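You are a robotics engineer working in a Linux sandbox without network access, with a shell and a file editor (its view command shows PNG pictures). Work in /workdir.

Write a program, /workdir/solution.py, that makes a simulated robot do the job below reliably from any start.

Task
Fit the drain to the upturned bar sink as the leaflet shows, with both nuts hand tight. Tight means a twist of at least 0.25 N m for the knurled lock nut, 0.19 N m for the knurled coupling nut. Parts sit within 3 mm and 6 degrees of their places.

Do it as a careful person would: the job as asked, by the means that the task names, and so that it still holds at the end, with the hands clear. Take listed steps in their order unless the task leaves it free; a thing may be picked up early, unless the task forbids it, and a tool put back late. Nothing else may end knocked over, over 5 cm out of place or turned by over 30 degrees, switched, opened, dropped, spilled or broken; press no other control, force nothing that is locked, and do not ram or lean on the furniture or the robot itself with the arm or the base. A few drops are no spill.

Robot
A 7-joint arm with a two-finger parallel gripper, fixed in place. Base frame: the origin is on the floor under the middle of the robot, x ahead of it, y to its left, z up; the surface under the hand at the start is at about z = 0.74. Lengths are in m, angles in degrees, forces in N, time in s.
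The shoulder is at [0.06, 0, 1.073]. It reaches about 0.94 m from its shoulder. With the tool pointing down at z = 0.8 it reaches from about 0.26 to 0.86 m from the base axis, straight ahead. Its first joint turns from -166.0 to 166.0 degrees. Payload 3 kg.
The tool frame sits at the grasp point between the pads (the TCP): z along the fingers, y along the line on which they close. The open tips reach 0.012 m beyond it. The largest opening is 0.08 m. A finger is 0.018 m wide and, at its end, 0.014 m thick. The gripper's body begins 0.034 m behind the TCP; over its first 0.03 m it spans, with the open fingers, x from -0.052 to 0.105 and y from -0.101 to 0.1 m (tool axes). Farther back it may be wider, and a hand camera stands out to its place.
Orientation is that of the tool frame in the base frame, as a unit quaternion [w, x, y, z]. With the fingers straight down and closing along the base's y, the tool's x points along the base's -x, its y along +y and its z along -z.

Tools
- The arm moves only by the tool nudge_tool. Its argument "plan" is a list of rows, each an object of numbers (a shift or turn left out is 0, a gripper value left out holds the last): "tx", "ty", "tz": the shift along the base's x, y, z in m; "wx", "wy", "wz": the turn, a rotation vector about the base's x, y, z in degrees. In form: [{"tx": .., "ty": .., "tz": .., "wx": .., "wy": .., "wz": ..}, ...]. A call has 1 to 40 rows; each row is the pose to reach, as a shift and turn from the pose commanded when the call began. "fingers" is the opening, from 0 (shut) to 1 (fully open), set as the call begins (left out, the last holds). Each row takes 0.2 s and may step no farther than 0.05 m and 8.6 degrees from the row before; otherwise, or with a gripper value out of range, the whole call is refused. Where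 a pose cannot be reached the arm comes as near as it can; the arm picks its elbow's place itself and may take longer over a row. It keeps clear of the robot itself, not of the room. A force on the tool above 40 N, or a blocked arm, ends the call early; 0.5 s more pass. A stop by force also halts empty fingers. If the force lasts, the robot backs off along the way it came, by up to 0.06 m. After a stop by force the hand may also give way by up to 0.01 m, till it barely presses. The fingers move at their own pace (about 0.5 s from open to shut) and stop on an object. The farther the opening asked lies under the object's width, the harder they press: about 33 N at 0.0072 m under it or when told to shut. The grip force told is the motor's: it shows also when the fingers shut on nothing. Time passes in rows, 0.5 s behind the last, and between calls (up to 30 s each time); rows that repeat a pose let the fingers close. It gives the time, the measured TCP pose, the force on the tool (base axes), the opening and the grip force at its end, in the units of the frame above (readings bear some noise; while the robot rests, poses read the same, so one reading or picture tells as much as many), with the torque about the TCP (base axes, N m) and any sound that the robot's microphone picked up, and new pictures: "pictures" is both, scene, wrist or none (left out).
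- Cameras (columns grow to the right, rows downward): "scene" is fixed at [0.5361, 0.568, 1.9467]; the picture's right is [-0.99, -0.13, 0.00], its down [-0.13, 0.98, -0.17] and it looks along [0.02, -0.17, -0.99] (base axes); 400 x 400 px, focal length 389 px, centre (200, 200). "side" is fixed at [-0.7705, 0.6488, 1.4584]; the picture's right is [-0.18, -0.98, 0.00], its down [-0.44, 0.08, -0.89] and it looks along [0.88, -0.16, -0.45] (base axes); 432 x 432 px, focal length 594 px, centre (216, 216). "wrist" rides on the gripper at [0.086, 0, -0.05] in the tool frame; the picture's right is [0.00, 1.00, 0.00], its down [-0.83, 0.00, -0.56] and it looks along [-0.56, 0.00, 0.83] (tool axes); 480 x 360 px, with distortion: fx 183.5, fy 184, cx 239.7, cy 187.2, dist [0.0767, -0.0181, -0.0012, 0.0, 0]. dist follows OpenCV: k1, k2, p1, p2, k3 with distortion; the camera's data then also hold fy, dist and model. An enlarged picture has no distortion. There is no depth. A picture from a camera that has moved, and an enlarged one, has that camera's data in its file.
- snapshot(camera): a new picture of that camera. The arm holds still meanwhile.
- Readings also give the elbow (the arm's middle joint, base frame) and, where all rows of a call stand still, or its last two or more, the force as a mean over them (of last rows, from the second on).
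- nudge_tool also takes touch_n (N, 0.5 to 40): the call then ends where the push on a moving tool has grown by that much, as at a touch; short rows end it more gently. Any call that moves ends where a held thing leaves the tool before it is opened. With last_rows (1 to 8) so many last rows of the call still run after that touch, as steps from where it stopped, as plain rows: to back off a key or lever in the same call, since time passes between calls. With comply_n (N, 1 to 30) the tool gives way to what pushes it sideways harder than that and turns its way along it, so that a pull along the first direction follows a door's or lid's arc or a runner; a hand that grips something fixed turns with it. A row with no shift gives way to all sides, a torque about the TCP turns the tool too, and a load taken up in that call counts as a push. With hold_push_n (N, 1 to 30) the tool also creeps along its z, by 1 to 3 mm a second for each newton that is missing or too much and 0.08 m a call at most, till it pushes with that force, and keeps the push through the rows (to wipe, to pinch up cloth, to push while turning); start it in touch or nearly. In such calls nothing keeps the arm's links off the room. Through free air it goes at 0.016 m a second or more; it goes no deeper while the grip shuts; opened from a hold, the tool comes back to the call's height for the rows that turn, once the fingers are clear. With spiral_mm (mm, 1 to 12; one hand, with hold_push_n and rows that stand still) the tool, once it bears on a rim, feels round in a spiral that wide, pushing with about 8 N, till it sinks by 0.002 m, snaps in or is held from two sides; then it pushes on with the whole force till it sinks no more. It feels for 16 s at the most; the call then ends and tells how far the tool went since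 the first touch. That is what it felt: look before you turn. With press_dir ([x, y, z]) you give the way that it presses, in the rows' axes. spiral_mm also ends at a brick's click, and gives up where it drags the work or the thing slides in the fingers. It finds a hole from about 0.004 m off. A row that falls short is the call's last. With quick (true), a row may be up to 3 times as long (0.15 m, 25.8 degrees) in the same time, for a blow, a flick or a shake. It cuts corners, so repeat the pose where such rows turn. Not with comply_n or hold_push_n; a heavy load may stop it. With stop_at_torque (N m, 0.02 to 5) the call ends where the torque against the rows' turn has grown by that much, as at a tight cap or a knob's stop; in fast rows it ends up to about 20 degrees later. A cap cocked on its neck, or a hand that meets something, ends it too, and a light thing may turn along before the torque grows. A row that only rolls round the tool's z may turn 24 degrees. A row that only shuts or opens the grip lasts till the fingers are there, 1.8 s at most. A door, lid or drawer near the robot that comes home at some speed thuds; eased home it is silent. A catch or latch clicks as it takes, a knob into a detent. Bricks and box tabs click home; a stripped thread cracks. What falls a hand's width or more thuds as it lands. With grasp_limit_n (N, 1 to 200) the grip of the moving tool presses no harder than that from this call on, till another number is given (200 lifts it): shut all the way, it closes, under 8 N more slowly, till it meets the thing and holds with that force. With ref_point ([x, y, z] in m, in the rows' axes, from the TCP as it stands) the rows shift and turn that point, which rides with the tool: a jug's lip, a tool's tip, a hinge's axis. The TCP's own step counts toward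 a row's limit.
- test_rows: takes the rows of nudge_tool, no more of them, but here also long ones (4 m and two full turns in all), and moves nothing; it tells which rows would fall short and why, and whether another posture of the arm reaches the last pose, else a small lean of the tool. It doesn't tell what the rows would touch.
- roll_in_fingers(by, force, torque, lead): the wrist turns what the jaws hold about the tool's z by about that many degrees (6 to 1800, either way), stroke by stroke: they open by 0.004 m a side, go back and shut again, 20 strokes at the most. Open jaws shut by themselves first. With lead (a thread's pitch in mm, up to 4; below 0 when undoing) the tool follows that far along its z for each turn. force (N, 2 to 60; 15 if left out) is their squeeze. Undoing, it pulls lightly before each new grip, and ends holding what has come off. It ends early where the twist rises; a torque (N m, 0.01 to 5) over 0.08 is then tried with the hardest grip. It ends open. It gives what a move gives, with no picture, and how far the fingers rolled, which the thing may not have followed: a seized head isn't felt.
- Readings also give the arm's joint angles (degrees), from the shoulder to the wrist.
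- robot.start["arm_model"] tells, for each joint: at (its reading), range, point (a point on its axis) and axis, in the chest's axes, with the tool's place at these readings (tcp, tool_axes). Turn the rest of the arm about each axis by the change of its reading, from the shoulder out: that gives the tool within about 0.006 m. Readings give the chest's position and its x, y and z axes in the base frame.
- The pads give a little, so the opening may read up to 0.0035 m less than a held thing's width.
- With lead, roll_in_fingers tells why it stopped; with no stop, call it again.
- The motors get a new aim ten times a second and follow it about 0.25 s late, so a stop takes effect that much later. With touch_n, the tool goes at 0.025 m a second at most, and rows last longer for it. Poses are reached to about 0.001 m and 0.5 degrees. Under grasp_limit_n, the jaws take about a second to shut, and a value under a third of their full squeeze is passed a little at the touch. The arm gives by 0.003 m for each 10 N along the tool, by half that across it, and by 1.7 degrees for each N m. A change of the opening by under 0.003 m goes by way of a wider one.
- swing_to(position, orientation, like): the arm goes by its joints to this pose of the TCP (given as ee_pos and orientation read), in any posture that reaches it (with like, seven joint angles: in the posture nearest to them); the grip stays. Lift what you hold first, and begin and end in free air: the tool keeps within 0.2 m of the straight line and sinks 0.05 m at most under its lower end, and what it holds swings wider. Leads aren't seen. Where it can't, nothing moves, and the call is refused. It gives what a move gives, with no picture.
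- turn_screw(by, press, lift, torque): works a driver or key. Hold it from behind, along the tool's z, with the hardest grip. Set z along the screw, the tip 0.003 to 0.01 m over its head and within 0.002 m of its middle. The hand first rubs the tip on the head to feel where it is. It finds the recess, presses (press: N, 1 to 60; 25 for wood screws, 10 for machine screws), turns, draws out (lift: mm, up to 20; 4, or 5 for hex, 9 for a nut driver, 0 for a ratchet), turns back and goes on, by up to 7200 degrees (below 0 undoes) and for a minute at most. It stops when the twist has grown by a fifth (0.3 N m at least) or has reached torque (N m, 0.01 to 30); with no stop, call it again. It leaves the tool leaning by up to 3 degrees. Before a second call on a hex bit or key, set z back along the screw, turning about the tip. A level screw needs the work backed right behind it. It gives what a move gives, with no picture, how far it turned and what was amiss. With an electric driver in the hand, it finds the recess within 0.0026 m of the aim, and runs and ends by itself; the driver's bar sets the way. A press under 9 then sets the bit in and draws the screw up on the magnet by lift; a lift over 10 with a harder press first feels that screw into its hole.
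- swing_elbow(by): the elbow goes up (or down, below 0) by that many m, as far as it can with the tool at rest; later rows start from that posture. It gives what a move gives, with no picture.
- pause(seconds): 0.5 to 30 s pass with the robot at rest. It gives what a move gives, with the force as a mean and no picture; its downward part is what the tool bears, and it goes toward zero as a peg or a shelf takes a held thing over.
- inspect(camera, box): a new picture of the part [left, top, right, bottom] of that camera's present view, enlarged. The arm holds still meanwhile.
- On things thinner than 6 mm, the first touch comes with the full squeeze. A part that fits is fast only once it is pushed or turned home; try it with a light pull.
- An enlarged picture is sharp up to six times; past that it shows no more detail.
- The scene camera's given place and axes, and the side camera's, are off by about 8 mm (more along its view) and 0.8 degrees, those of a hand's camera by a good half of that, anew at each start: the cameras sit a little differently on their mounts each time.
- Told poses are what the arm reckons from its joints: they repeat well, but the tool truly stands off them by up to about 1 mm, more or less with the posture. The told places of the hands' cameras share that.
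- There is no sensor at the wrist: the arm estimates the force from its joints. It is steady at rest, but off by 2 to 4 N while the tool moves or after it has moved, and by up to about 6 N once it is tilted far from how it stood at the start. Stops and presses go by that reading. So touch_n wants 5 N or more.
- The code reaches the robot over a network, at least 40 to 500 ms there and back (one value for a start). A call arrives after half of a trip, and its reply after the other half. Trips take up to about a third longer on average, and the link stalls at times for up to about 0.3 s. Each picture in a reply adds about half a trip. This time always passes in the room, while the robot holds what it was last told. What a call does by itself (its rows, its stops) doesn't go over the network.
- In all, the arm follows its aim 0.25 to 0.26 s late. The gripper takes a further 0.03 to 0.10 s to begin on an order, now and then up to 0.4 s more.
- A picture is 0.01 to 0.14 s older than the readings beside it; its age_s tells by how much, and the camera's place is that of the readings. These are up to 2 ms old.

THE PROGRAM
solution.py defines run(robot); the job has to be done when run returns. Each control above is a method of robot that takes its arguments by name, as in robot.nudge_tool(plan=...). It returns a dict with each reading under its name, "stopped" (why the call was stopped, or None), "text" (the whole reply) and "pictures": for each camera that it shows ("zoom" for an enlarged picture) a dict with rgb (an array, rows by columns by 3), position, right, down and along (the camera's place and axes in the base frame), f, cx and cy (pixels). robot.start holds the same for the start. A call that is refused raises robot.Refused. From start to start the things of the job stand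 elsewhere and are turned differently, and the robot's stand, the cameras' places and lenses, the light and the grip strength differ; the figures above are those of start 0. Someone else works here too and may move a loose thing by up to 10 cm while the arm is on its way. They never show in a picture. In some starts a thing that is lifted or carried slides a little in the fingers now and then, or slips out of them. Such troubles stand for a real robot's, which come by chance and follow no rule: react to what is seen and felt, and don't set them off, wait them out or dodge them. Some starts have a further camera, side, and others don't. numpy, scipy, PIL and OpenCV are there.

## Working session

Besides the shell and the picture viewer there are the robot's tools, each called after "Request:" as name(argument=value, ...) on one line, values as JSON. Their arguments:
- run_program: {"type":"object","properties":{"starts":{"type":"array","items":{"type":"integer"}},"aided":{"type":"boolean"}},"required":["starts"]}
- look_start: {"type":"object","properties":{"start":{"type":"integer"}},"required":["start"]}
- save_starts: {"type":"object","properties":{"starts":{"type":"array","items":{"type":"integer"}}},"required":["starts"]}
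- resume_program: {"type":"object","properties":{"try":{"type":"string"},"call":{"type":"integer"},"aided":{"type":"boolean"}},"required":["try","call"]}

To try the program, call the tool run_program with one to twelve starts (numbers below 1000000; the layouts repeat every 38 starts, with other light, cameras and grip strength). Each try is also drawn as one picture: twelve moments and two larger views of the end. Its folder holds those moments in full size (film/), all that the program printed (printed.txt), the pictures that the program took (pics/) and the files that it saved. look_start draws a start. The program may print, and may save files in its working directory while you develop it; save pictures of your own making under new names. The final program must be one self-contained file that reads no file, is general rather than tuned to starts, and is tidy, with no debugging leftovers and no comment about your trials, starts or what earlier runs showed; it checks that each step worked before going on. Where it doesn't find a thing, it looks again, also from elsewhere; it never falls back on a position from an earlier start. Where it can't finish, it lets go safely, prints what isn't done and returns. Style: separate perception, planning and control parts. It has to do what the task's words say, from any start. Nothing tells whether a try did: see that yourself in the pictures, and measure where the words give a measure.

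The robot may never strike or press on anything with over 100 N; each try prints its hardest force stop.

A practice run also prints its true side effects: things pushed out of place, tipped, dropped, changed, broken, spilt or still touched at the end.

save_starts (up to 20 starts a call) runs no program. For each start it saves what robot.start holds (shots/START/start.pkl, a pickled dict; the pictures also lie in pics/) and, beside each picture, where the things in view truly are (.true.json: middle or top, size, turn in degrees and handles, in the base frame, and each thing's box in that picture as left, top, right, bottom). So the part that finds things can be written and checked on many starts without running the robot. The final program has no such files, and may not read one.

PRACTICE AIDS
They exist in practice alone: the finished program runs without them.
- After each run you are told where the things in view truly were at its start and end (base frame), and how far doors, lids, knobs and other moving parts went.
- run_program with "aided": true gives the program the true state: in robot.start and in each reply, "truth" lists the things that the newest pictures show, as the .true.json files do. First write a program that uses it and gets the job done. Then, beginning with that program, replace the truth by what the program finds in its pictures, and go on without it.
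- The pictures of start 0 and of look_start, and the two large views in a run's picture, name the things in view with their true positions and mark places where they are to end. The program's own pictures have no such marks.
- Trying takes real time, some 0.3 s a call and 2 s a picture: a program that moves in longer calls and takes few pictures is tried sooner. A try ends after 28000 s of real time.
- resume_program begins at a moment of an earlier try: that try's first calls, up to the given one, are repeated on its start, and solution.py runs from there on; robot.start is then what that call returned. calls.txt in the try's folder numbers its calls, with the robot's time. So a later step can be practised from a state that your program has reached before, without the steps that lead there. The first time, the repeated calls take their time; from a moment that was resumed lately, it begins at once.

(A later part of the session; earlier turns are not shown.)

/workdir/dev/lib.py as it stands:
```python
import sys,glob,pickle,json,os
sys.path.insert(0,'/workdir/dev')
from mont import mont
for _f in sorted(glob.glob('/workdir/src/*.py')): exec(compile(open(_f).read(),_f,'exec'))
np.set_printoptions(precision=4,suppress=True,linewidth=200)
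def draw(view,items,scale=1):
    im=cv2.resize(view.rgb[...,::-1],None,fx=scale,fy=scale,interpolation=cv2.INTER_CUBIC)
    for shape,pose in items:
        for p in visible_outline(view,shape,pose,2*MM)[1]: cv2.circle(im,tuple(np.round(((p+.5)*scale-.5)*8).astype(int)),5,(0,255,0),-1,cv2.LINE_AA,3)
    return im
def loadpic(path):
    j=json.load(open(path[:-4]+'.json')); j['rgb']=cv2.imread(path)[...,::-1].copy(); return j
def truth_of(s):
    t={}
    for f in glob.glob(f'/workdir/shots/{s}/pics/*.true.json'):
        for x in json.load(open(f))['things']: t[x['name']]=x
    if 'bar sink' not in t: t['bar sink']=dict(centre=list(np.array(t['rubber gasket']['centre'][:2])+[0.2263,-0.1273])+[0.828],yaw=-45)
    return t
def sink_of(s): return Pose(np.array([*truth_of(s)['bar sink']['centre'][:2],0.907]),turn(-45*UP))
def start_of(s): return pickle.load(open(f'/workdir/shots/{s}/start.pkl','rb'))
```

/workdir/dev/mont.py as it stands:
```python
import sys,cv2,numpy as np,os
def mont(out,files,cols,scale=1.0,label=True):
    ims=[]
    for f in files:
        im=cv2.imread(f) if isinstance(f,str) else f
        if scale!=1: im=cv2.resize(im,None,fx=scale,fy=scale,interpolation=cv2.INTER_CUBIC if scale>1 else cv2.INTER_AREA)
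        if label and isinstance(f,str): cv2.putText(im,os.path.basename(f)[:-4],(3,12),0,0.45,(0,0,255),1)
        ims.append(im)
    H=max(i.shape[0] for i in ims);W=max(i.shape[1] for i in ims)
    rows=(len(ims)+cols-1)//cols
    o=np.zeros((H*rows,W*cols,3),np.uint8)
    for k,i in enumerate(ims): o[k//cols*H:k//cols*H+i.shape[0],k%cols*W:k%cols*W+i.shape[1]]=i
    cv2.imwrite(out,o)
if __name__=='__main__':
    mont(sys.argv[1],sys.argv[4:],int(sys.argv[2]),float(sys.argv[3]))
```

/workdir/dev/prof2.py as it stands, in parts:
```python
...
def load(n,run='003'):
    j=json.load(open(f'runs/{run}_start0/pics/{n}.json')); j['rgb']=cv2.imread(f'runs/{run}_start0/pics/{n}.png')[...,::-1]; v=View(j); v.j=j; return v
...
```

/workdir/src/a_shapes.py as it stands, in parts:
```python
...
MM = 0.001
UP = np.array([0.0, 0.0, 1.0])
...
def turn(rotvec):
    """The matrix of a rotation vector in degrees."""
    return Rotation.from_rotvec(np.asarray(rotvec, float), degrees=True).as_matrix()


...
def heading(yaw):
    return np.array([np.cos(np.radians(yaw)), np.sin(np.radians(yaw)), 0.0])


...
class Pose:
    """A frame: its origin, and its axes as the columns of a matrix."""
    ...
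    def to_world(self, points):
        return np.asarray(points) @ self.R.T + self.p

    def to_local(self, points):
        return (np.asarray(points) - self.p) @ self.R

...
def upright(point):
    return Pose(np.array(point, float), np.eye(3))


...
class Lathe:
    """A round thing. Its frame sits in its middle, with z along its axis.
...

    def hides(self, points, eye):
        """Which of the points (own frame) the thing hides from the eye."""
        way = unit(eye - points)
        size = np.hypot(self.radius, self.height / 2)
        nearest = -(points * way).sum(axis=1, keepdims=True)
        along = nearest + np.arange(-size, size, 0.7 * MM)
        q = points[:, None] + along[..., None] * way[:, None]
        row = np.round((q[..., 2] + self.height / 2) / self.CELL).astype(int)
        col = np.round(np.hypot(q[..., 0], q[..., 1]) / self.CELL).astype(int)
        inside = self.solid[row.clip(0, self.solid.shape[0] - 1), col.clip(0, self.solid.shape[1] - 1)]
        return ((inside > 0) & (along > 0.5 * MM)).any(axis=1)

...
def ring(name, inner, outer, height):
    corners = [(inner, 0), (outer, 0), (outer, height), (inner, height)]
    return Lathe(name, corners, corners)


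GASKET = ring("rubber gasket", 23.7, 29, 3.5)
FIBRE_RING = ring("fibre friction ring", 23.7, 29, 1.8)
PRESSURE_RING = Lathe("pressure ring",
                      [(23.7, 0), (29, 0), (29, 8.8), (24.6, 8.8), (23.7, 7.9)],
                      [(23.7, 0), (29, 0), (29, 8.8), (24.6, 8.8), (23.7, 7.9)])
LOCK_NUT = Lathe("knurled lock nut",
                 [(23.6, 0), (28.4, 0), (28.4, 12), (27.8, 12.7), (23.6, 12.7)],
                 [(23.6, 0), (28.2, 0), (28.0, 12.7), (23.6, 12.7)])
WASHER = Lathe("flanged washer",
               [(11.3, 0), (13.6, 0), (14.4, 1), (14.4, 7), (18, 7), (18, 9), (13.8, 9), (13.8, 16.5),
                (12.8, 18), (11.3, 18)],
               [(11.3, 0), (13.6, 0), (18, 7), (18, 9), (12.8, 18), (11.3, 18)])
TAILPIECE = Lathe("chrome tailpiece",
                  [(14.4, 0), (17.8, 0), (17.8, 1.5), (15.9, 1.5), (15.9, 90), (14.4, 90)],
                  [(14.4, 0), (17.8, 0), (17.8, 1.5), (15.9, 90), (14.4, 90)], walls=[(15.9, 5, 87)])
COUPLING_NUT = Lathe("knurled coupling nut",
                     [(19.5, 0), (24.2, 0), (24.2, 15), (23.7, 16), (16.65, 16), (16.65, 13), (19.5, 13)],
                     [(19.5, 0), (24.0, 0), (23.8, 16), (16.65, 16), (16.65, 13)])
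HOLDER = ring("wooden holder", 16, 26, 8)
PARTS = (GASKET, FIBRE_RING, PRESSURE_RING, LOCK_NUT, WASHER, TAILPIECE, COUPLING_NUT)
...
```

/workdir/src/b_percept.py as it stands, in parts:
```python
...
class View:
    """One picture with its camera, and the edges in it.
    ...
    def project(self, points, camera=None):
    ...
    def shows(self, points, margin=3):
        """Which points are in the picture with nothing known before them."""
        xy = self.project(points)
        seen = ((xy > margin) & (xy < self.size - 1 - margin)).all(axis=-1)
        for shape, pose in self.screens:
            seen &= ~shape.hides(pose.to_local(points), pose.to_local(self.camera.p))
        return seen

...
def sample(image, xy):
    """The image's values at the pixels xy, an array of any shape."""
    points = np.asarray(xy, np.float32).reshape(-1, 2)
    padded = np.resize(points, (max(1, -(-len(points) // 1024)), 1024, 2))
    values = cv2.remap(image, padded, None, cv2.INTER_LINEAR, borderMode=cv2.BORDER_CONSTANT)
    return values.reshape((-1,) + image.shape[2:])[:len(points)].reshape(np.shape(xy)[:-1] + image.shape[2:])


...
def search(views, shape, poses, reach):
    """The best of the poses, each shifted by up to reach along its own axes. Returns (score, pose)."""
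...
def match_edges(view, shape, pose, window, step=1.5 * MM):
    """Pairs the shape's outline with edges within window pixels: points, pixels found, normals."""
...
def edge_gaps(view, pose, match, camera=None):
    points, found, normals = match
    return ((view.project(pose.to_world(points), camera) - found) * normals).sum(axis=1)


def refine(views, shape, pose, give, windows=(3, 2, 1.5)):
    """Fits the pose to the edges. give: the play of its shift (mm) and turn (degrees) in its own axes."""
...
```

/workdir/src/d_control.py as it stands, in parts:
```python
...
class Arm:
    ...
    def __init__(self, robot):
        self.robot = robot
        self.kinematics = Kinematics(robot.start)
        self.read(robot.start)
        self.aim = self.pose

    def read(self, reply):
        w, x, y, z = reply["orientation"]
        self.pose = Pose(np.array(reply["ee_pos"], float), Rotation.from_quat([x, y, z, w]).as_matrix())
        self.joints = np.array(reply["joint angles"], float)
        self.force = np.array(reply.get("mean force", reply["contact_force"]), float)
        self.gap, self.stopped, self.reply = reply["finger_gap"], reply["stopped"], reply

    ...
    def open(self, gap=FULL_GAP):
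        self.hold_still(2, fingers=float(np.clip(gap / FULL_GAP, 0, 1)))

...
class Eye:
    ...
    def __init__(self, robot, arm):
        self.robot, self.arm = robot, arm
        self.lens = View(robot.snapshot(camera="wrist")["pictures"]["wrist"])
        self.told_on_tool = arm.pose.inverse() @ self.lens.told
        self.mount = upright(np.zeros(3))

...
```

Request:
run_program(starts=[1,5,10,11,13,17,25,32,3,22,29,36], aided=true)

```text
start 1: the program ran to its end; ended at 59 s after 44 calls; force stops 0; side effects: none; picture: runs/018_start1/film.png
truly, at the start (base frame, m): rubber gasket middle [0.237, 0.689, 0.759], turned -45.0 degrees; fibre friction ring middle [0.173, 0.781, 0.758], turned -45.0 degrees; pressure ring middle [0.429, 0.803, 0.753], turned 38.0 degrees; flanged washer middle [0.585, 0.426, 0.758], turned 103.0 degrees; chrome tailpiece middle [0.531, 0.37, 0.794], turned -149.0 degrees; knurled lock nut middle [0.086, 0.805, 0.755], turned 41.0 degrees; knurled coupling nut middle [0.672, 0.361, 0.757], turned -164.0 degrees; bar sink middle [0.463, 0.562, 0.828], turned -45.0 degrees
truly, at the end (base frame, m): rubber gasket middle [0.237, 0.689, 0.759], turned -45.0 degrees; fibre friction ring middle [0.173, 0.781, 0.758], turned -45.0 degrees; pressure ring middle [0.429, 0.803, 0.753], turned 38.0 degrees; flanged washer middle [0.585, 0.426, 0.758], turned 103.0 degrees; chrome tailpiece middle [0.531, 0.37, 0.794], turned -149.0 degrees; knurled lock nut middle [0.086, 0.805, 0.755], turned 41.0 degrees; knurled coupling nut middle [0.672, 0.361, 0.757], turned -164.0 degrees; bar sink middle [0.463, 0.562, 0.828], turned -45.0 degrees; drain job board middle [0.456, 0.555, 0.749], turned -45.0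 degrees; drain leaflet middle [0.864, 0.642, 0.873], turned -60.0 degrees
mount [-1.4   2.14  8.6 ] [ 0.2  -0.16  0.36] sink [462.32 561.84 907.93] [  0.     0.   -45.12] 0.43926612324144093

start 5: the program ran to its end; ended at 67 s after 44 calls; force stops 0; side effects: none; picture: runs/018_start5/film.png
truly, at the start (base frame, m): rubber gasket middle [0.202, 0.654, 0.759], turned -45.0 degrees; fibre friction ring middle [0.138, 0.746, 0.758], turned -45.0 degrees; pressure ring middle [0.244, 0.726, 0.753], turned 140.0 degrees; flanged washer middle [0.494, 0.248, 0.758], turned -80.0 degrees; chrome tailpiece middle [0.69, 0.362, 0.794], turned 24.0 degrees; knurled lock nut middle [0.376, 0.813, 0.754], turned 19.0 degrees; knurled coupling nut middle [0.552, 0.363, 0.757], turned 1.0 degrees; bar sink middle [0.428, 0.527, 0.828], turned -45.0 degrees
truly, at the end (base frame, m): rubber gasket middle [0.202, 0.654, 0.759], turned -45.0 degrees; fibre friction ring middle [0.138, 0.746, 0.758], turned -45.0 degrees; pressure ring middle [0.244, 0.726, 0.753], turned 140.0 degrees; flanged washer middle [0.494, 0.248, 0.758], turned -80.0 degrees; chrome tailpiece middle [0.69, 0.362, 0.794], turned 24.0 degrees; knurled lock nut middle [0.376, 0.813, 0.754], turned 19.0 degrees; knurled coupling nut middle [0.552, 0.363, 0.757], turned 1.0 degrees; bar sink middle [0.428, 0.527, 0.828], turned -45.0 degrees; drain job board middle [0.421, 0.52, 0.749], turned -45.0 degrees; cabinet leg middle [0.559, 0.382, 0.529], turned -45.0 degrees; cabinet leg middle [0.626, 0.315, 0.529], turned -45.0 degrees; drain leaflet middle [0.852, 0.624, 0.873], turned -33.0 degrees; manifold job board middle [0.46, 0.622, 0.604], turned -45.0 degrees
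mount [ 0.72 -0.73 -6.42] [-0.17 -0.03 -0.22] sink [427.54 526.89 907.51] [  0.     0.   -44.81] 0.37876753130839347

start 10: the program ran to its end; ended at 58 s after 44 calls; force stops 0; side effects: none; picture: runs/018_start10/film.png
truly, at the start (base frame, m): rubber gasket middle [0.131, 0.513, 0.759], turned -45.0 degrees; fibre friction ring middle [0.067, 0.605, 0.758], turned -45.0 degrees; pressure ring middle [0.255, 0.719, 0.752], turned -50.0 degrees; flanged washer middle [0.527, 0.059, 0.758], turned 151.0 degrees; chrome tailpiece middle [0.547, 0.19, 0.794], turned 144.0 degrees; knurled lock nut middle [0.139, 0.658, 0.755], turned -19.0 degrees; knurled coupling nut middle [0.381, 0.136, 0.757], turned -100.0 degrees; bar sink middle [0.357, 0.385, 0.828], turned -45.0 degrees; drain job board middle [0.35, 0.378, 0.749], turned -45.0 degrees
truly, at the end (base frame, m): rubber gasket middle [0.131, 0.513, 0.759], turned -45.0 degrees; fibre friction ring middle [0.067, 0.605, 0.758], turned -45.0 degrees; pressure ring middle [0.255, 0.719, 0.752], turned -50.0 degrees; flanged washer middle [0.527, 0.059, 0.758], turned 151.0 degrees; chrome tailpiece middle [0.547, 0.19, 0.794], turned 144.0 degrees; knurled lock nut middle [0.139, 0.658, 0.755], turned -19.0 degrees; knurled coupling nut middle [0.381, 0.136, 0.757], turned -100.0 degrees; bar sink middle [0.357, 0.385, 0.828], turned -45.0 degrees; drain job board middle [0.35, 0.378, 0.749], turned -45.0 degrees
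mount [ 3.05 -2.44 -1.8 ] [-0.39  0.47 -0.07] sink [356.48 385.92 908.27] [  0.     0.   -44.82] 0.3600587406181256

start 11: the program ran to its end; ended at 62 s after 44 calls; force stops 0; side effects: none; picture: runs/018_start11/film.png
truly, at the start (base frame, m): rubber gasket middle [0.06, 0.583, 0.759], turned -45.0 degrees; fibre friction ring middle [-0.004, 0.675, 0.758], turned -45.0 degrees; pressure ring middle [0.187, 0.776, 0.753], turned 38.0 degrees; flanged washer middle [0.42, 0.348, 0.758], turned 135.0 degrees; chrome tailpiece middle [0.482, 0.262, 0.794], turned -54.0 degrees; knurled lock nut middle [0.113, 0.7, 0.755], turned -113.0 degrees; knurled coupling nut middle [0.556, 0.203, 0.757], turned 73.0 degrees; bar sink middle [0.286, 0.456, 0.828], turned -45.0 degrees
truly, at the end (base frame, m): rubber gasket middle [0.06, 0.583, 0.759], turned -45.0 degrees; fibre friction ring middle [-0.004, 0.675, 0.758], turned -45.0 degrees; pressure ring middle [0.187, 0.776, 0.753], turned 38.0 degrees; flanged washer middle [0.42, 0.348, 0.758], turned 135.0 degrees; chrome tailpiece middle [0.482, 0.262, 0.794], turned -54.0 degrees; knurled lock nut middle [0.113, 0.7, 0.755], turned -113.0 degrees; knurled coupling nut middle [0.556, 0.203, 0.757], turned 73.0 degrees; bar sink middle [0.286, 0.456, 0.828], turned -45.0 degrees; drain leaflet middle [0.716, 0.571, 0.873], turned -56.0 degrees; drain job board middle [0.279, 0.449, 0.749], turned -45.0 degrees
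mount [ 4.19 -5.04 -1.02] [-0.08  0.06  0.2 ] sink [287.39 456.36 907.48] [  0.     0.   -45.24] 0.44475500903972265

start 13: the program ran to its end; ended at 64 s after 44 calls; force stops 0; side effects: none; picture: runs/018_start13/film.png
truly, at the start (base frame, m): rubber gasket middle [0.131, 0.513, 0.759], turned -45.0 degrees; fibre friction ring middle [0.067, 0.605, 0.758], turned -45.0 degrees; pressure ring middle [0.021, 0.505, 0.753], turned -31.0 degrees; flanged washer middle [0.65, 0.204, 0.758], turned 169.0 degrees; chrome tailpiece middle [0.584, 0.109, 0.794], turned -12.0 degrees; knurled lock nut middle [0.338, 0.638, 0.754], turned 15.0 degrees; knurled coupling nut middle [0.402, 0.167, 0.757], turned 74.0 degrees; bar sink middle [0.357, 0.385, 0.828], turned -45.0 degrees
truly, at the end (base frame, m): rubber gasket middle [0.131, 0.513, 0.759], turned -45.0 degrees; fibre friction ring middle [0.067, 0.605, 0.758], turned -45.0 degrees; pressure ring middle [0.021, 0.505, 0.753], turned -31.0 degrees; flanged washer middle [0.65, 0.204, 0.758], turned 169.0 degrees; chrome tailpiece middle [0.584, 0.109, 0.794], turned -12.0 degrees; knurled lock nut middle [0.338, 0.638, 0.754], turned 15.0 degrees; knurled coupling nut middle [0.402, 0.167, 0.757], turned 74.0 degrees; bar sink middle [0.357, 0.385, 0.828], turned -45.0 degrees; drain job board middle [0.35, 0.378, 0.749], turned -45.0 degrees
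mount [-1.03 -0.23 -2.44] [-0.48 -0.05 -0.09] sink [356.86 385.17 907.13] [  0.     0.   -45.01] 0.3731958351570206

start 17: the program ran to its end; ended at 69 s after 44 calls; force stops 0; side effects: none; picture: runs/018_start17/film.png
truly, at the start (base frame, m): rubber gasket middle [0.237, 0.619, 0.759], turned -45.0 degrees; fibre friction ring middle [0.173, 0.711, 0.758], turned -45.0 degrees; pressure ring middle [0.272, 0.689, 0.753], turned -137.0 degrees; flanged washer middle [0.779, 0.267, 0.758], turned -119.0 degrees; chrome tailpiece middle [0.717, 0.39, 0.794], turned 160.0 degrees; knurled lock nut middle [0.283, 0.803, 0.755], turned -66.0 degrees; knurled coupling nut middle [0.759, 0.166, 0.757], turned 146.0 degrees; bar sink middle [0.463, 0.491, 0.828], turned -45.0 degrees
truly, at the end (base frame, m): rubber gasket middle [0.237, 0.619, 0.759], turned -45.0 degrees; fibre friction ring middle [0.173, 0.711, 0.758], turned -45.0 degrees; pressure ring middle [0.272, 0.689, 0.753], turned -137.0 degrees; flanged washer middle [0.779, 0.267, 0.758], turned -119.0 degrees; chrome tailpiece middle [0.717, 0.39, 0.794], turned 160.0 degrees; knurled lock nut middle [0.283, 0.803, 0.755], turned -66.0 degrees; knurled coupling nut middle [0.759, 0.166, 0.757], turned 146.0 degrees; bar sink middle [0.463, 0.491, 0.828], turned -45.0 degrees
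mount [-1.38  4.53  6.66] [-0.2  -0.12 -0.04] sink [462.46 491.56 906.88] [  0.     0.   -44.81] 0.3613508850902645

start 25: the program ran to its end; ended at 66 s after 44 calls; force stops 0; side effects: none; picture: runs/018_start25/film.png
truly, at the start (base frame, m): rubber gasket middle [0.202, 0.583, 0.759], turned -45.0 degrees; fibre friction ring middle [0.138, 0.675, 0.758], turned -45.0 degrees; pressure ring middle [0.319, 0.675, 0.753], turned -25.0 degrees; flanged washer middle [0.657, 0.162, 0.758], turned -118.0 degrees; chrome tailpiece middle [0.571, 0.202, 0.794], turned 174.0 degrees; knurled lock nut middle [0.122, 0.53, 0.755], turned -64.0 degrees; knurled coupling nut middle [0.665, 0.408, 0.757], turned 173.0 degrees; bar sink middle [0.428, 0.456, 0.828], turned -45.0 degrees
truly, at the end (base frame, m): rubber gasket middle [0.202, 0.583, 0.759], turned -45.0 degrees; fibre friction ring middle [0.138, 0.675, 0.758], turned -45.0 degrees; pressure ring middle [0.319, 0.675, 0.753], turned -25.0 degrees; flanged washer middle [0.657, 0.162, 0.758], turned -118.0 degrees; chrome tailpiece middle [0.571, 0.202, 0.794], turned 174.0 degrees; knurled lock nut middle [0.122, 0.53, 0.755], turned -64.0 degrees; knurled coupling nut middle [0.665, 0.408, 0.757], turned 173.0 degrees; drain leaflet middle [0.856, 0.566, 0.873], turned -45.0 degrees; bar sink middle [0.428, 0.456, 0.828], turned -45.0 degrees; drain job board middle [0.421, 0.449, 0.749], turned -45.0 degrees
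mount [ 2.5  -1.06 13.26] [-0.43  0.25  0.17] sink [428.19 456.5  907.36] [  0.     0.   -44.94] 0.4107898339797204

start 32: the program ran to its end; ended at 60 s after 44 calls; force stops 0; side effects: none; picture: runs/018_start32/film.png
truly, at the start (base frame, m): rubber gasket middle [0.202, 0.583, 0.759], turned -45.0 degrees; fibre friction ring middle [0.138, 0.675, 0.758], turned -45.0 degrees; pressure ring middle [0.365, 0.748, 0.753], turned 71.0 degrees; flanged washer middle [0.622, 0.13, 0.758], turned 172.0 degrees; chrome tailpiece middle [0.745, 0.194, 0.794], turned -76.0 degrees; knurled lock nut middle [0.057, 0.634, 0.755], turned -159.0 degrees; knurled coupling nut middle [0.494, 0.16, 0.757], turned 2.0 degrees; bar sink middle [0.428, 0.456, 0.828], turned -45.0 degrees; drain job board middle [0.421, 0.449, 0.749], turned -45.0 degrees
truly, at the end (base frame, m): rubber gasket middle [0.202, 0.583, 0.759], turned -45.0 degrees; fibre friction ring middle [0.138, 0.675, 0.758], turned -45.0 degrees; pressure ring middle [0.365, 0.748, 0.753], turned 71.0 degrees; flanged washer middle [0.622, 0.13, 0.758], turned 172.0 degrees; chrome tailpiece middle [0.745, 0.194, 0.794], turned -76.0 degrees; knurled lock nut middle [0.057, 0.634, 0.755], turned -159.0 degrees; knurled coupling nut middle [0.494, 0.16, 0.757], turned 2.0 degrees; bar sink middle [0.428, 0.456, 0.828], turned -45.0 degrees; drain job board middle [0.421, 0.449, 0.749], turned -45.0 degrees
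mount [ 1.69 -2.01 -7.69] [-0.44  0.09 -0.42] sink [427.93 455.63 907.23] [  0.     0.   -44.95] 0.3759411435101419

start 3: the program ran to its end; ended at 58 s after 44 calls; force stops 0; side effects: none; picture: runs/018_start3/film.png
truly, at the start (base frame, m): rubber gasket middle [0.166, 0.477, 0.759], turned -45.0 degrees; fibre friction ring middle [0.103, 0.569, 0.758], turned -45.0 degrees; pressure ring middle [0.274, 0.682, 0.753], turned -134.0 degrees; flanged washer middle [0.67, 0.251, 0.758], turned -10.0 degrees; chrome tailpiece middle [0.534, 0.042, 0.794], turned -160.0 degrees; knurled lock nut middle [0.252, 0.53, 0.755], turned -125.0 degrees; knurled coupling nut middle [0.657, 0.115, 0.757], turned 90.0 degrees; bar sink middle [0.392, 0.35, 0.828], turned -45.0 degrees; drain job board middle [0.385, 0.343, 0.749], turned -45.0 degrees
truly, at the end (base frame, m): rubber gasket middle [0.166, 0.477, 0.759], turned -45.0 degrees; fibre friction ring middle [0.103, 0.569, 0.758], turned -45.0 degrees; pressure ring middle [0.274, 0.682, 0.753], turned -134.0 degrees; flanged washer middle [0.67, 0.251, 0.758], turned -10.0 degrees; chrome tailpiece middle [0.534, 0.042, 0.794], turned -160.0 degrees; knurled lock nut middle [0.252, 0.53, 0.755], turned -125.0 degrees; knurled coupling nut middle [0.657, 0.115, 0.757], turned 90.0 degrees; bar sink middle [0.392, 0.35, 0.828], turned -45.0 degrees; drain leaflet middle [0.823, 0.456, 0.873], turned -38.0 degrees; drain job board middle [0.385, 0.343, 0.749], turned -45.0 degrees
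mount [-3.41  0.76 -8.41] [-0.3  -0.02 -0.62] sink [392.71 349.93 906.91] [  0.     0.   -45.02] 0.267874599142944

start 22: the program ran to its end; ended at 68 s after 44 calls; force stops 0; side effects: none; picture: runs/018_start22/film.png
truly, at the start (base frame, m): rubber gasket middle [0.272, 0.654, 0.759], turned -45.0 degrees; fibre friction ring middle [0.209, 0.746, 0.758], turned -45.0 degrees; pressure ring middle [0.35, 0.722, 0.753], turned -137.0 degrees; flanged washer middle [0.633, 0.245, 0.758], turned 102.0 degrees; chrome tailpiece middle [0.782, 0.216, 0.794], turned -72.0 degrees; knurled lock nut middle [0.205, 0.618, 0.755], turned 40.0 degrees; knurled coupling nut middle [0.593, 0.356, 0.757], turned 16.0 degrees; bar sink middle [0.499, 0.527, 0.828], turned -45.0 degrees
truly, at the end (base frame, m): rubber gasket middle [0.272, 0.654, 0.759], turned -45.0 degrees; fibre friction ring middle [0.209, 0.746, 0.758], turned -45.0 degrees; pressure ring middle [0.35, 0.722, 0.753], turned -137.0 degrees; flanged washer middle [0.633, 0.245, 0.758], turned 102.0 degrees; chrome tailpiece middle [0.782, 0.216, 0.794], turned -72.0 degrees; knurled lock nut middle [0.205, 0.618, 0.755], turned 40.0 degrees; knurled coupling nut middle [0.593, 0.356, 0.757], turned 16.0 degrees; bar sink middle [0.499, 0.527, 0.828], turned -45.0 degrees; drain job board middle [0.491, 0.52, 0.749], turned -45.0 degrees; drain leaflet middle [0.916, 0.627, 0.873], turned -52.0 degrees
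mount [2.36 3.96 6.26] [-0.44 -0.02  0.03] sink [497.96 527.6  907.78] [  0.     0.   -44.86] 0.46238196155557465

start 29: the program ran to its end; ended at 71 s after 44 calls; force stops 0; side effects: none; picture: runs/018_start29/film.png
truly, at the start (base frame, m): rubber gasket middle [0.237, 0.619, 0.759], turned -45.0 degrees; fibre friction ring middle [0.173, 0.711, 0.758], turned -45.0 degrees; pressure ring middle [0.112, 0.648, 0.753], turned -134.0 degrees; flanged washer middle [0.642, 0.273, 0.758], turned 32.0 degrees; chrome tailpiece middle [0.496, 0.25, 0.794], turned -2.0 degrees; knurled lock nut middle [0.34, 0.82, 0.755], turned 97.0 degrees; knurled coupling nut middle [0.626, 0.181, 0.757], turned 108.0 degrees
truly, at the end (base frame, m): rubber gasket middle [0.237, 0.619, 0.759], turned -45.0 degrees; fibre friction ring middle [0.173, 0.711, 0.758], turned -45.0 degrees; pressure ring middle [0.112, 0.648, 0.753], turned -134.0 degrees; flanged washer middle [0.642, 0.273, 0.758], turned 32.0 degrees; chrome tailpiece middle [0.496, 0.25, 0.794], turned -2.0 degrees; knurled lock nut middle [0.34, 0.82, 0.755], turned 97.0 degrees; knurled coupling nut middle [0.626, 0.181, 0.757], turned 108.0 degrees; bar sink middle [0.463, 0.491, 0.828], turned -45.0 degrees; drain job board middle [0.456, 0.484, 0.749], turned -45.0 degrees; drain leaflet middle [0.859, 0.564, 0.873], turned -41.0 degrees
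mount [-0.54  0.11  2.25] [0.3  0.61 0.07] sink [463.23 491.48 907.69] [  0.     0.   -44.79] 0.31738689153928534

start 36: the program ran to its end; ended at 60 s after 44 calls; force stops 0; side effects: none; picture: runs/018_start36/film.png
truly, at the start (base frame, m): rubber gasket middle [0.272, 0.513, 0.759], turned -45.0 degrees; fibre friction ring middle [0.209, 0.605, 0.758], turned -45.0 degrees; pressure ring middle [0.411, 0.663, 0.753], turned 49.0 degrees; flanged washer middle [0.799, 0.273, 0.758], turned -152.0 degrees; chrome tailpiece middle [0.61, 0.108, 0.794], turned 55.0 degrees; knurled lock nut middle [0.283, 0.72, 0.755], turned -108.0 degrees; knurled coupling nut middle [0.702, 0.291, 0.757], turned 49.0 degrees
truly, at the end (base frame, m): rubber gasket middle [0.272, 0.513, 0.759], turned -45.0 degrees; fibre friction ring middle [0.209, 0.605, 0.758], turned -45.0 degrees; pressure ring middle [0.411, 0.663, 0.753], turned 49.0 degrees; flanged washer middle [0.799, 0.273, 0.758], turned -152.0 degrees; chrome tailpiece middle [0.61, 0.108, 0.794], turned 55.0 degrees; knurled lock nut middle [0.283, 0.72, 0.755], turned -108.0 degrees; knurled coupling nut middle [0.702, 0.291, 0.757], turned 49.0 degrees; bar sink middle [0.499, 0.385, 0.828], turned -45.0 degrees; drain job board middle [0.491, 0.378, 0.749], turned -45.0 degrees; drain leaflet middle [0.933, 0.486, 0.873], turned -51.0 degrees
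mount [-5.77  5.8  -7.23] [-0.18  0.27 -0.05] sink [498.54 385.29 907.12] [  0.     0.   -45.18] 0.23740293996217046
```

```bash
cd /workdir; cat >> dev/lib.py <<'EOF'
def load_data(s):
    d=pickle.load(open(f'/workdir/runs/018_start{s}/data.pkl','rb'))
    d['mount']=Pose(*d['mount']); d['sink']=Pose(*d['sink']); return d
DS=[1,5,10,11,13,17,25,32,3,22,29,36]
EOF
python3 - <<'EOF'
exec(open('/workdir/dev/lib.py').read())
ims=[]
for s in DS:
    d=load_data(s)
    for S in PARTS:
        for tag,p,a in d['data']:
            if tag=='near '+S.name: ims.append(cv2.resize(p['rgb'][30:330,70:410,::-1],None,fx=.55,fy=.55,interpolation=cv2.INTER_AREA))
mont('dev/a.png',ims,7)
for s in range(38):
    t=truth_of(s).get('drain leaflet')
    if t: print(s,(sink_of(s).to_local(t['centre'])*1000).round(),t['size'],t['yaw'],t['tilt'],t['foot_top_z'])
EOF
```

```text
(no output)
```

View /workdir/dev/a.png

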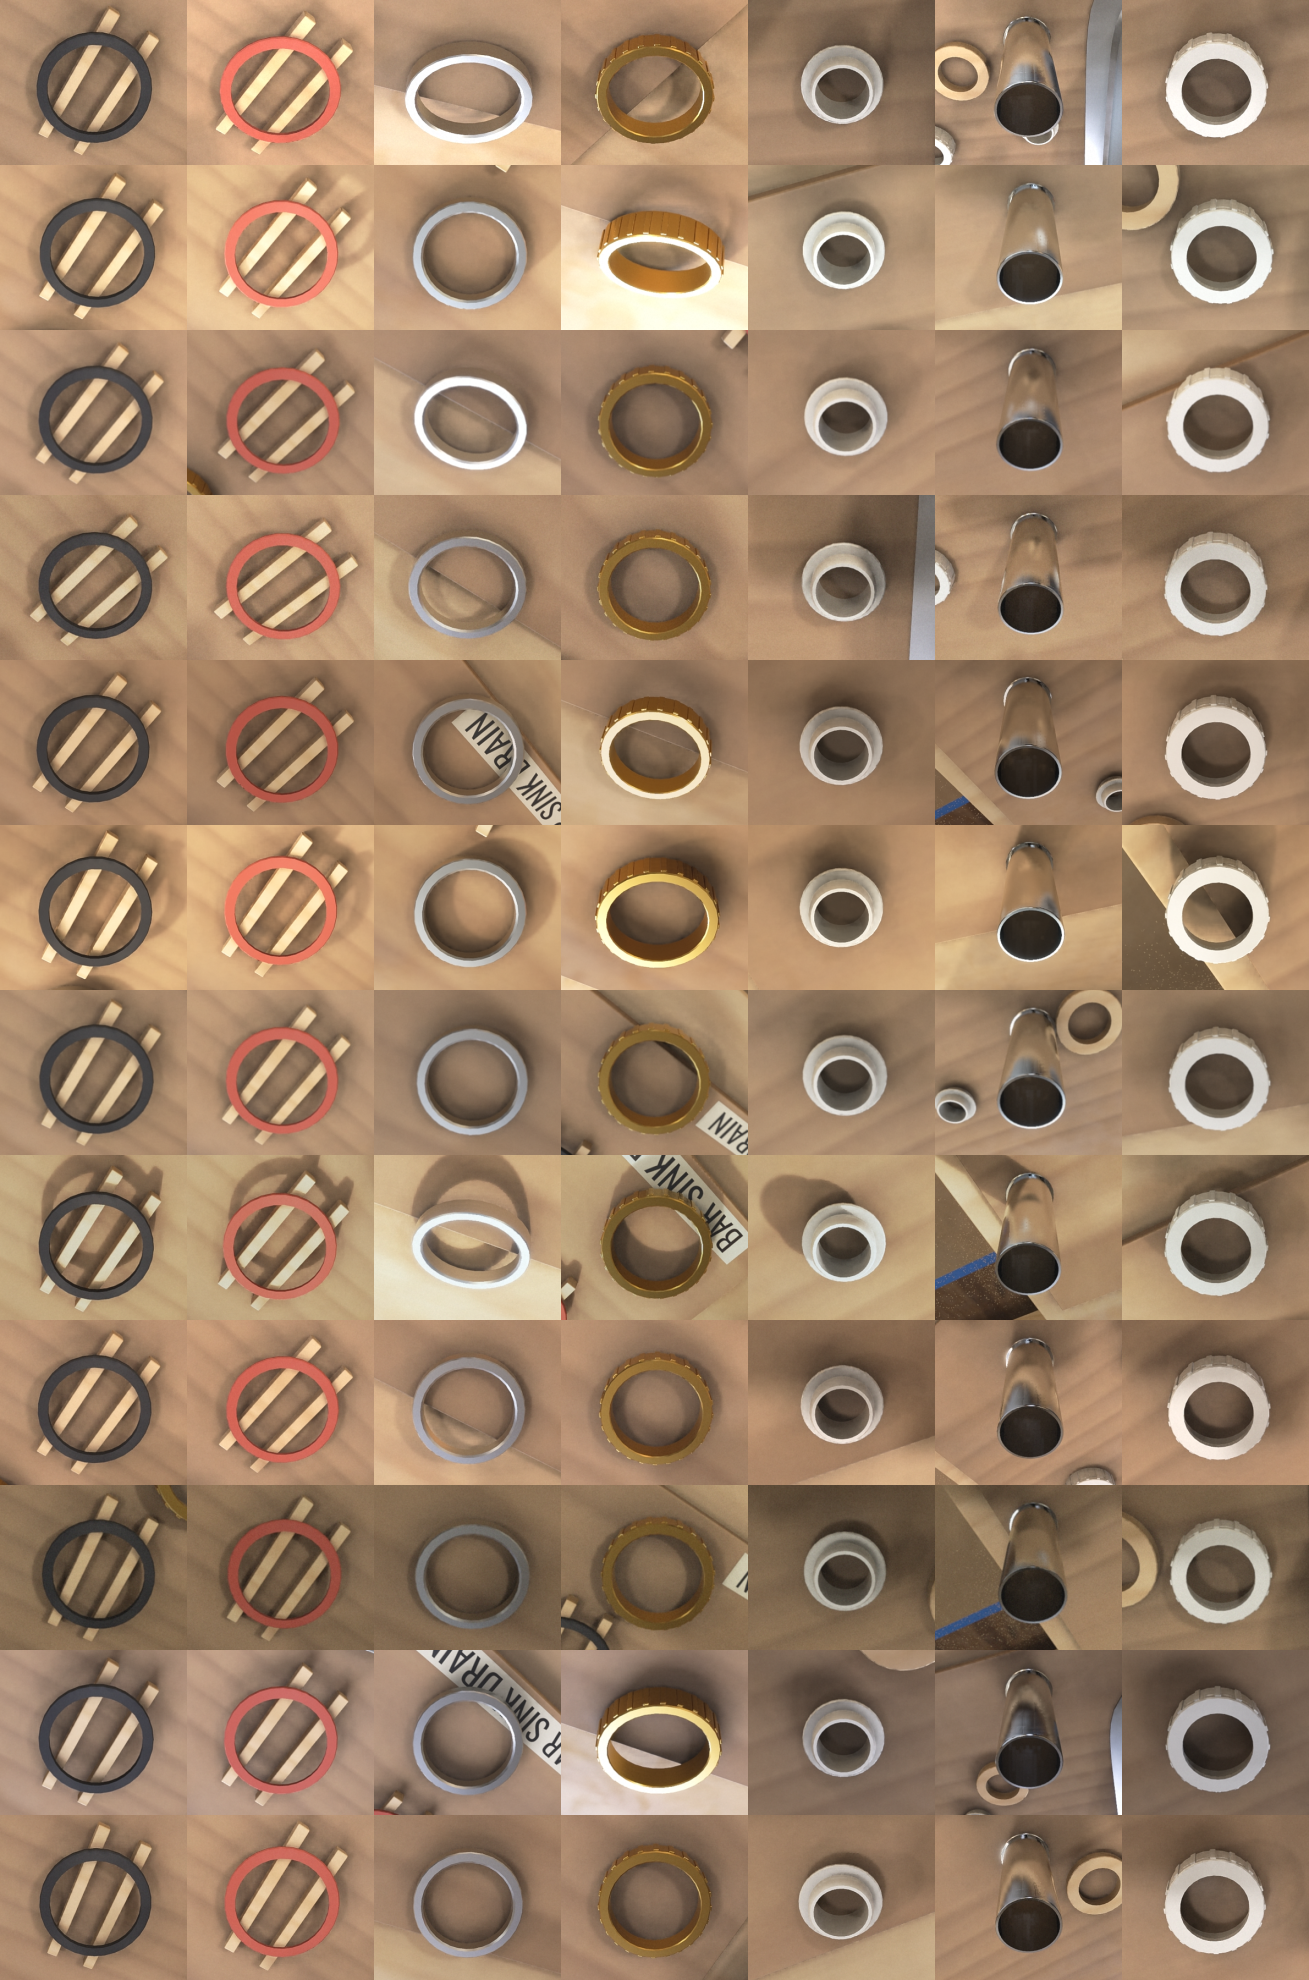

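```bash
cd /workdir; cat > dev/fit1.py <<'EOF'
exec(open('/workdir/dev/lib.py').read())
np.set_printoptions(precision=2)
WASHER.__init__("flanged washer",[(11.3, 0), (13.6, 0), (14.4, 1), (14.4, 8), (18, 8), (18, 10), (13.8, 10), (13.8, 16.5),(12.8, 18), (11.3, 18)],[(11.3, 0), (13.6, 0), (18, 8), (18, 10), (12.8, 18), (11.3, 18)])
D={s:load_data(s) for s in DS}
m0=Pose(np.array([-1.57,4.05,0.8])*MM,turn([0.35,0.03,0.52]))
calls=[l.split() for l in open('runs/013_start0/calls.txt')]
zs=sorted(glob.glob('runs/013_start0/pics/*_zoom.png')); tags=[os.path.basename(f) for f in sorted(glob.glob('runs/013_start0/d0*.png'))]
T0=truth_of(0)
close={GASKET:[0,1],FIBRE_RING:[7,8],PRESSURE_RING:[13,14],LOCK_NUT:[19,20],WASHER:[26,27],TAILPIECE:[32,33],COUPLING_NUT:[38,39]}
for S in PARTS:
    obs=[]
    z0=0.749+S.height/2+(0.008 if S in (GASKET,FIBRE_RING) else 0)
    for s,d in D.items():
        t=d['T'][S.name]
        if t['tilt']>1: continue
        for tag,p,a in d['data']:
            if tag=='near '+S.name:
                v=View(p,d['mount']); pose=upright([*t['centre'][:2],z0+d['sink'].p[2]-0.9072])
                pose=search([v],S,[pose],[4*MM,4*MM,0])[1]; obs.append([v,refine([v],S,pose,(3,3,0,0,0,0))])
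    for k in close[S]*3:
        v=View(loadpic(zs[k]),m0); pose=upright([*T0[S.name]['centre'][:2],z0])
        pose=search([v],S,[pose],[4*MM,4*MM,0])[1]; obs.append([v,refine([v],S,pose,(3,3,0,0,0,0))])
    free=[ (refine([v],S,p,(3,3,3,3,3,0)).p-p.p)[2]*1000 for v,p in obs]
    print(S.name,'dz free',np.array(free[:-4]))
    rims=S.rims.copy()
    for it in range(3):
        new=[]
        for i,(r,z) in enumerate(S.rims):
            keep=S.rims; walls=S.walls; S.rims=keep[i:i+1]; S.walls=[]
            ms=[match_edges(v,S,p,2.5) for v,p in obs]; S.rims=keep; S.walls=walls
            def f(x):
                out=[]
                for (v,p),(pts,found,n) in zip(obs,ms):
                    q=pts*[1+x[0]*MM/r,1+x[0]*MM/r,1]+[0,0,x[1]*MM]
                    out.append(edge_gaps(v,p,(q,found,n)))
                return np.concatenate(out+[x*2])
            x=least_squares(f,np.zeros(2),loss='soft_l1',f_scale=.5).x
            new.append((r+x[0]*MM,z+x[1]*MM))
            if it==2: print('   rim',(rims[i]+[0,S.height/2])*1000,'->',(np.array(new[-1])+[0,S.height/2])*1000,'n',sum(len(m[0]) for m in ms),'med',np.median(abs(f(x))).round(2))
        S.rims=np.array(new)
        for o in obs: o[1]=refine([o[0]],S,o[1],(3,3,0,0,0,0))
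    free=[ (refine([v],S,p,(3,3,3,3,3,0)).p-p.p)[2]*1000 for v,p in obs]
    print('   after',np.array(free[:-4]))
EOF
python3 dev/fit1.py
```

```text
rubber gasket dz free [-0.18  0.2  -0.12  0.09 -0.05 -0.33  0.29 -0.06 -0.18 -0.39  0.08  0.03  0.36  0.27]
   rim [23.7  0. ] -> [23.86 -0.03] n 999 med 0.17
   rim [29.  0.] -> [29.05  0.25] n 926 med 0.22
   rim [29.   3.5] -> [28.74  3.34] n 2106 med 0.53
   rim [23.7  3.5] -> [23.84  3.27] n 1738 med 0.21
   after [ 0.27  0.25  0.19  0.63  0.23  0.26  0.51 -0.01  0.19  0.17  0.2   0.52  0.31  0.2 ]
fibre friction ring dz free [0.52 0.74 0.68 0.49 0.36 0.27 0.48 0.68 0.03 0.12 0.94 0.46 0.57 0.82]
   rim [23.7  0. ] -> [23.85  0.05] n 1103 med 0.32
   rim [29.  0.] -> [28.93 -0.19] n 936 med 0.47
   rim [29.   1.8] -> [29.06  1.66] n 2178 med 0.37
   rim [23.7  1.8] -> [23.8   1.96] n 1782 med 0.21
   after [ 0.14  0.33  0.32  0.14 -0.02  0.04  0.04 -0.02 -0.39 -0.21  0.44  0.    0.14  0.49]
pressure ring dz free [-0.17 -0.03  0.73 -0.01 -0.16 -0.46 -0.37 -0.16 -0.2  -0.14  0.39  0.39]
   rim [23.7  0. ] -> [25.17 -1.44] n 286 med 0.8
   rim [29.  0.] -> [29.05  0.53] n 768 med 0.34
   rim [29.   8.8] -> [29.03  8.57] n 1930 med 0.46
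   rim [24.6  8.8] -> [24.79  9.11] n 1599 med 0.21
   rim [23.7  7.9] -> [23.76  8.01] n 1562 med 0.19
   after [ 0.   -0.42  0.17 -0.31 -0.66 -0.8  -0.74 -0.6  -0.43 -0.65  0.07  0.14]
knurled lock nut dz free [ 1.25  0.2   1.42  0.91 -0.13  0.81  0.89  0.09  1.18  1.32  0.88  0.91]
   rim [23.6  0. ] -> [23.67  0.71] n 723 med 0.26
   rim [28.2  0. ] -> [28.62  0.3 ] n 823 med 0.64
   rim [28.  12.7] -> [28.2  13.09] n 1880 med 0.49
   rim [23.6 12.7] -> [23.56 12.66] n 1546 med 0.55
   after [-0.73 -0.61 -0.14 -0.69 -0.47 -0.66  0.65  0.09 -0.54  0.16 -0.18  0.2 ]
flanged washer dz free [0.66 0.69 0.15 0.3  0.41 0.28 0.68 0.55 0.28 0.3  0.48 0.81 0.24 0.05]
   rim [11.3  0. ] -> [11.71 -0.52] n 190 med 0.18
   rim [13.6  0. ] -> [13.53 -0.12] n 12 med 1.54
   rim [18.  8.] -> [17.98  8.27] n 622 med 0.37
   rim [18. 10.] -> [18.14  9.4 ] n 1212 med 0.25
   rim [12.8 18. ] -> [12.84 18.08] n 920 med 0.28
   rim [11.3 18. ] -> [11.38 18.1 ] n 846 med 0.2
   after [ 0.03  0.16 -0.29 -0.08 -0.18 -0.2   0.16 -0.02 -0.38 -0.3  -0.15  0.    0.65  0.7 ]
chrome tailpiece dz free [0.75 0.73 0.45 0.62 0.56 0.06 0.19 0.82 0.74 0.39 0.91 0.97 0.26 0.08]
   rim [14.4  0. ] -> [14.4  0. ] n 0 med 0.0
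   rim [17.8  0. ] -> [17.4  -1.21] n 521 med 0.42
   rim [17.8  1.5] -> [17.75  1.57] n 768 med 0.82
   rim [15.9 90. ] -> [15.72 90.17] n 1166 med 0.33
   rim [14.4 90. ] -> [14.5  90.02] n 1069 med 0.25
   after [ 0.36  0.43  0.01  0.36  0.14  0.05 -0.02  0.4   0.21  0.15  0.49  0.52 -0.14  0.03]
knurled coupling nut dz free [ 0.66  0.32 -0.05  0.55  0.09  0.07  0.43 -0.07  0.1   0.27  0.3   0.76  0.21  0.12]
   rim [19.5  0. ] -> [19.54  0.71] n 441 med 0.12
   rim [24.  0.] -> [24.12  0.09] n 720 med 0.46
   rim [23.8 16. ] -> [23.8  16.05] n 1769 med 0.58
   rim [16.65 16.  ] -> [16.73 16.  ] n 1260 med 0.23
   rim [16.65 13.  ] -> [16.85 12.71] n 666 med 0.4
   after [ 0.29 -0.21 -0.23  0.33 -0.33 -0.19  0.1  -0.46 -0.37 -0.05 -0.09  0.06 -0.08  0.09]
```

```bash
cd /workdir; python3 - <<'EOF'
s=open('src/a_shapes.py').read()
a=s.index('GASKET = ring('); b=s.index('TAILPIECE = Lathe')
s=s[:a]+'''GASKET = ring("rubber gasket", 23.8, 29, 3.5)
FIBRE_RING = ring("fibre friction ring", 23.8, 29, 1.9)
PRESSURE_RING = Lathe("pressure ring",
                      [(23.8, 0), (29, 0), (29, 9), (24.8, 9), (23.8, 8)],
                      [(23.8, 0), (29, 0), (29, 9), (24.8, 9), (23.8, 8)])
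LOCK_NUT = Lathe("knurled lock nut",
                 [(23.6, 0), (28.5, 0), (28.5, 12.2), (28, 13), (23.6, 13)],
                 [(23.6, 0.4), (28.4, 0), (28.1, 13), (23.6, 13)])
WASHER = Lathe("flanged washer",
               [(11.4, 0), (13.6, 0), (14.4, 1), (14.4, 8), (18, 8), (18, 9.8), (13.8, 9.8), (13.8, 16.5),
                (12.8, 18), (11.4, 18)],
               [(11.4, 0), (13.6, 0), (18, 8), (18, 9.6), (12.8, 18), (11.4, 18)])
'''+s[b:]
s=s.replace('''    def hides(self, points, eye):
        """Which of the points (own frame)''','''    def skin(self):
        """Points spread over the faces."""
        middles = [a + share * (b - a) for a, b in zip(self.section, np.roll(self.section, -1, axis=0))
                   for share in (0.35, 0.65) if np.linalg.norm(b - a) > 2.5 * MM]
        return np.array([r * heading(a) + z * UP for r, z in middles for a in range(0, 360, 15)])

    def hides(self, points, eye):
        """Which of the points (own frame)''')
open('src/a_shapes.py','w').write(s)
EOF
cat > dev/t5.py <<'EOF'
exec(open('/workdir/dev/lib.py').read())
np.set_printoptions(precision=2)
def tint(view,shape,pose):
    pts=shape.skin(); pts=pts[~shape.hides(pts,pose.to_local(view.camera.p))]
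    c=np.log(sample(view.rgb.astype(np.float32),view.project(pose.to_world(pts)))+8)
    bg=np.log(np.median(view.rgb[::4,::4])+8)
    return np.array([np.mean(c[:,0]-c[:,1]),np.mean(c[:,1]-c[:,2]),np.mean(c[:,1])-bg])
F={}
for s in DS:
    d=load_data(s)
    for tag,p,a in d['data']:
        kind=tag.split()[0].rstrip('-1')
        if kind not in('near','survey','scene'): continue
        if kind=='survey' and 'dist' in p: continue
        v=View(p,None if kind=='scene' else d['mount'])
        for S in PARTS+(HOLDER,):
            if kind=='near' and tag[5:]!=S.name: continue
            t=d['T'].get(S.name) or dict(centre=d['sink'].to_world([.25,-.07,-.154]),tilt=0)
            pose=upright(t['centre'])
            if not v.shows(pose.p[None],30)[0] or t['tilt']>3: continue
            sc,pose=search([v],S,[pose],[(30 if kind=='scene' else 5)*MM]*2+[0])
            if kind=='scene': sc,pose=search([v],S,[pose],[5*MM]*2+[0])
            if sc>0.25: F.setdefault((S.name,kind),[]).append(np.r_[tint(v,S,pose),sc])
for k in sorted(F):
    f=np.array(F[k]); print(k,len(f),'min',f.min(0),'max',f.max(0))
EOF
python3 dev/t5.py
```

```text
('chrome tailpiece', 'near') 12 min [ 0.16  0.15 -0.39  0.46] max [ 0.22  0.29 -0.2   0.64]
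('chrome tailpiece', 'scene') 12 min [ 0.06  0.08 -0.47  0.38] max [ 0.22  0.28 -0.05  0.63]
('chrome tailpiece', 'survey') 12 min [ 0.15  0.17 -0.6   0.35] max [0.22 0.28 0.06 0.58]
('fibre friction ring', 'near') 12 min [ 0.53  0.05 -0.33  0.53] max [ 0.69  0.2  -0.27  0.66]
('fibre friction ring', 'scene') 12 min [ 0.53  0.04 -0.3   0.44] max [ 0.69  0.21 -0.15  0.57]
('fibre friction ring', 'survey') 12 min [ 0.47  0.07 -0.28  0.39] max [ 0.6   0.22 -0.1   0.51]
('flanged washer', 'near') 12 min [ 0.02  0.05 -0.03  0.56] max [0.1  0.14 0.21 0.68]
('flanged washer', 'scene') 12 min [-0.    0.    0.01  0.59] max [0.11 0.14 0.34 0.66]
('flanged washer', 'survey') 12 min [0.01 0.03 0.03 0.52] max [0.1  0.12 0.34 0.66]
('knurled coupling nut', 'near') 12 min [0.03 0.04 0.14 0.46] max [0.09 0.12 0.35 0.61]
('knurled coupling nut', 'scene') 12 min [-0.01 -0.01  0.15  0.56] max [0.1  0.11 0.43 0.74]
('knurled coupling nut', 'survey') 11 min [0.02 0.   0.22 0.49] max [0.07 0.09 0.48 0.71]
('knurled lock nut', 'near') 10 min [ 0.19  0.37 -0.49  0.38] max [ 0.32  0.64 -0.15  0.6 ]
('knurled lock nut', 'scene') 10 min [ 0.19  0.42 -0.54  0.52] max [ 0.33  0.66 -0.26  0.6 ]
('knurled lock nut', 'survey') 10 min [ 0.15  0.33 -0.43  0.5 ] max [0.3  0.6  0.04 0.67]
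('pressure ring', 'near') 10 min [ 0.06  0.03 -0.22  0.43] max [ 0.13  0.15 -0.01  0.6 ]
('pressure ring', 'scene') 10 min [ 0.02  0.01 -0.29  0.49] max [ 0.16  0.15 -0.07  0.63]
('pressure ring', 'survey') 10 min [ 0.03  0.02 -0.1   0.52] max [0.11 0.12 0.17 0.71]
('rubber gasket', 'near') 12 min [ 0.06 -0.01 -0.92  0.57] max [ 0.12  0.12 -0.68  0.68]
('rubber gasket', 'scene') 12 min [ 0.03 -0.01 -0.71  0.52] max [ 0.17  0.15 -0.48  0.64]
('rubber gasket', 'survey') 12 min [ 0.09  0.02 -0.62  0.52] max [ 0.15  0.16 -0.46  0.67]
('wooden holder', 'scene') 12 min [ 0.13  0.17 -0.04  0.26] max [0.22 0.29 0.24 0.47]
('wooden holder', 'survey') 12 min [0.12 0.19 0.04 0.34] max [0.19 0.29 0.26 0.42]
```

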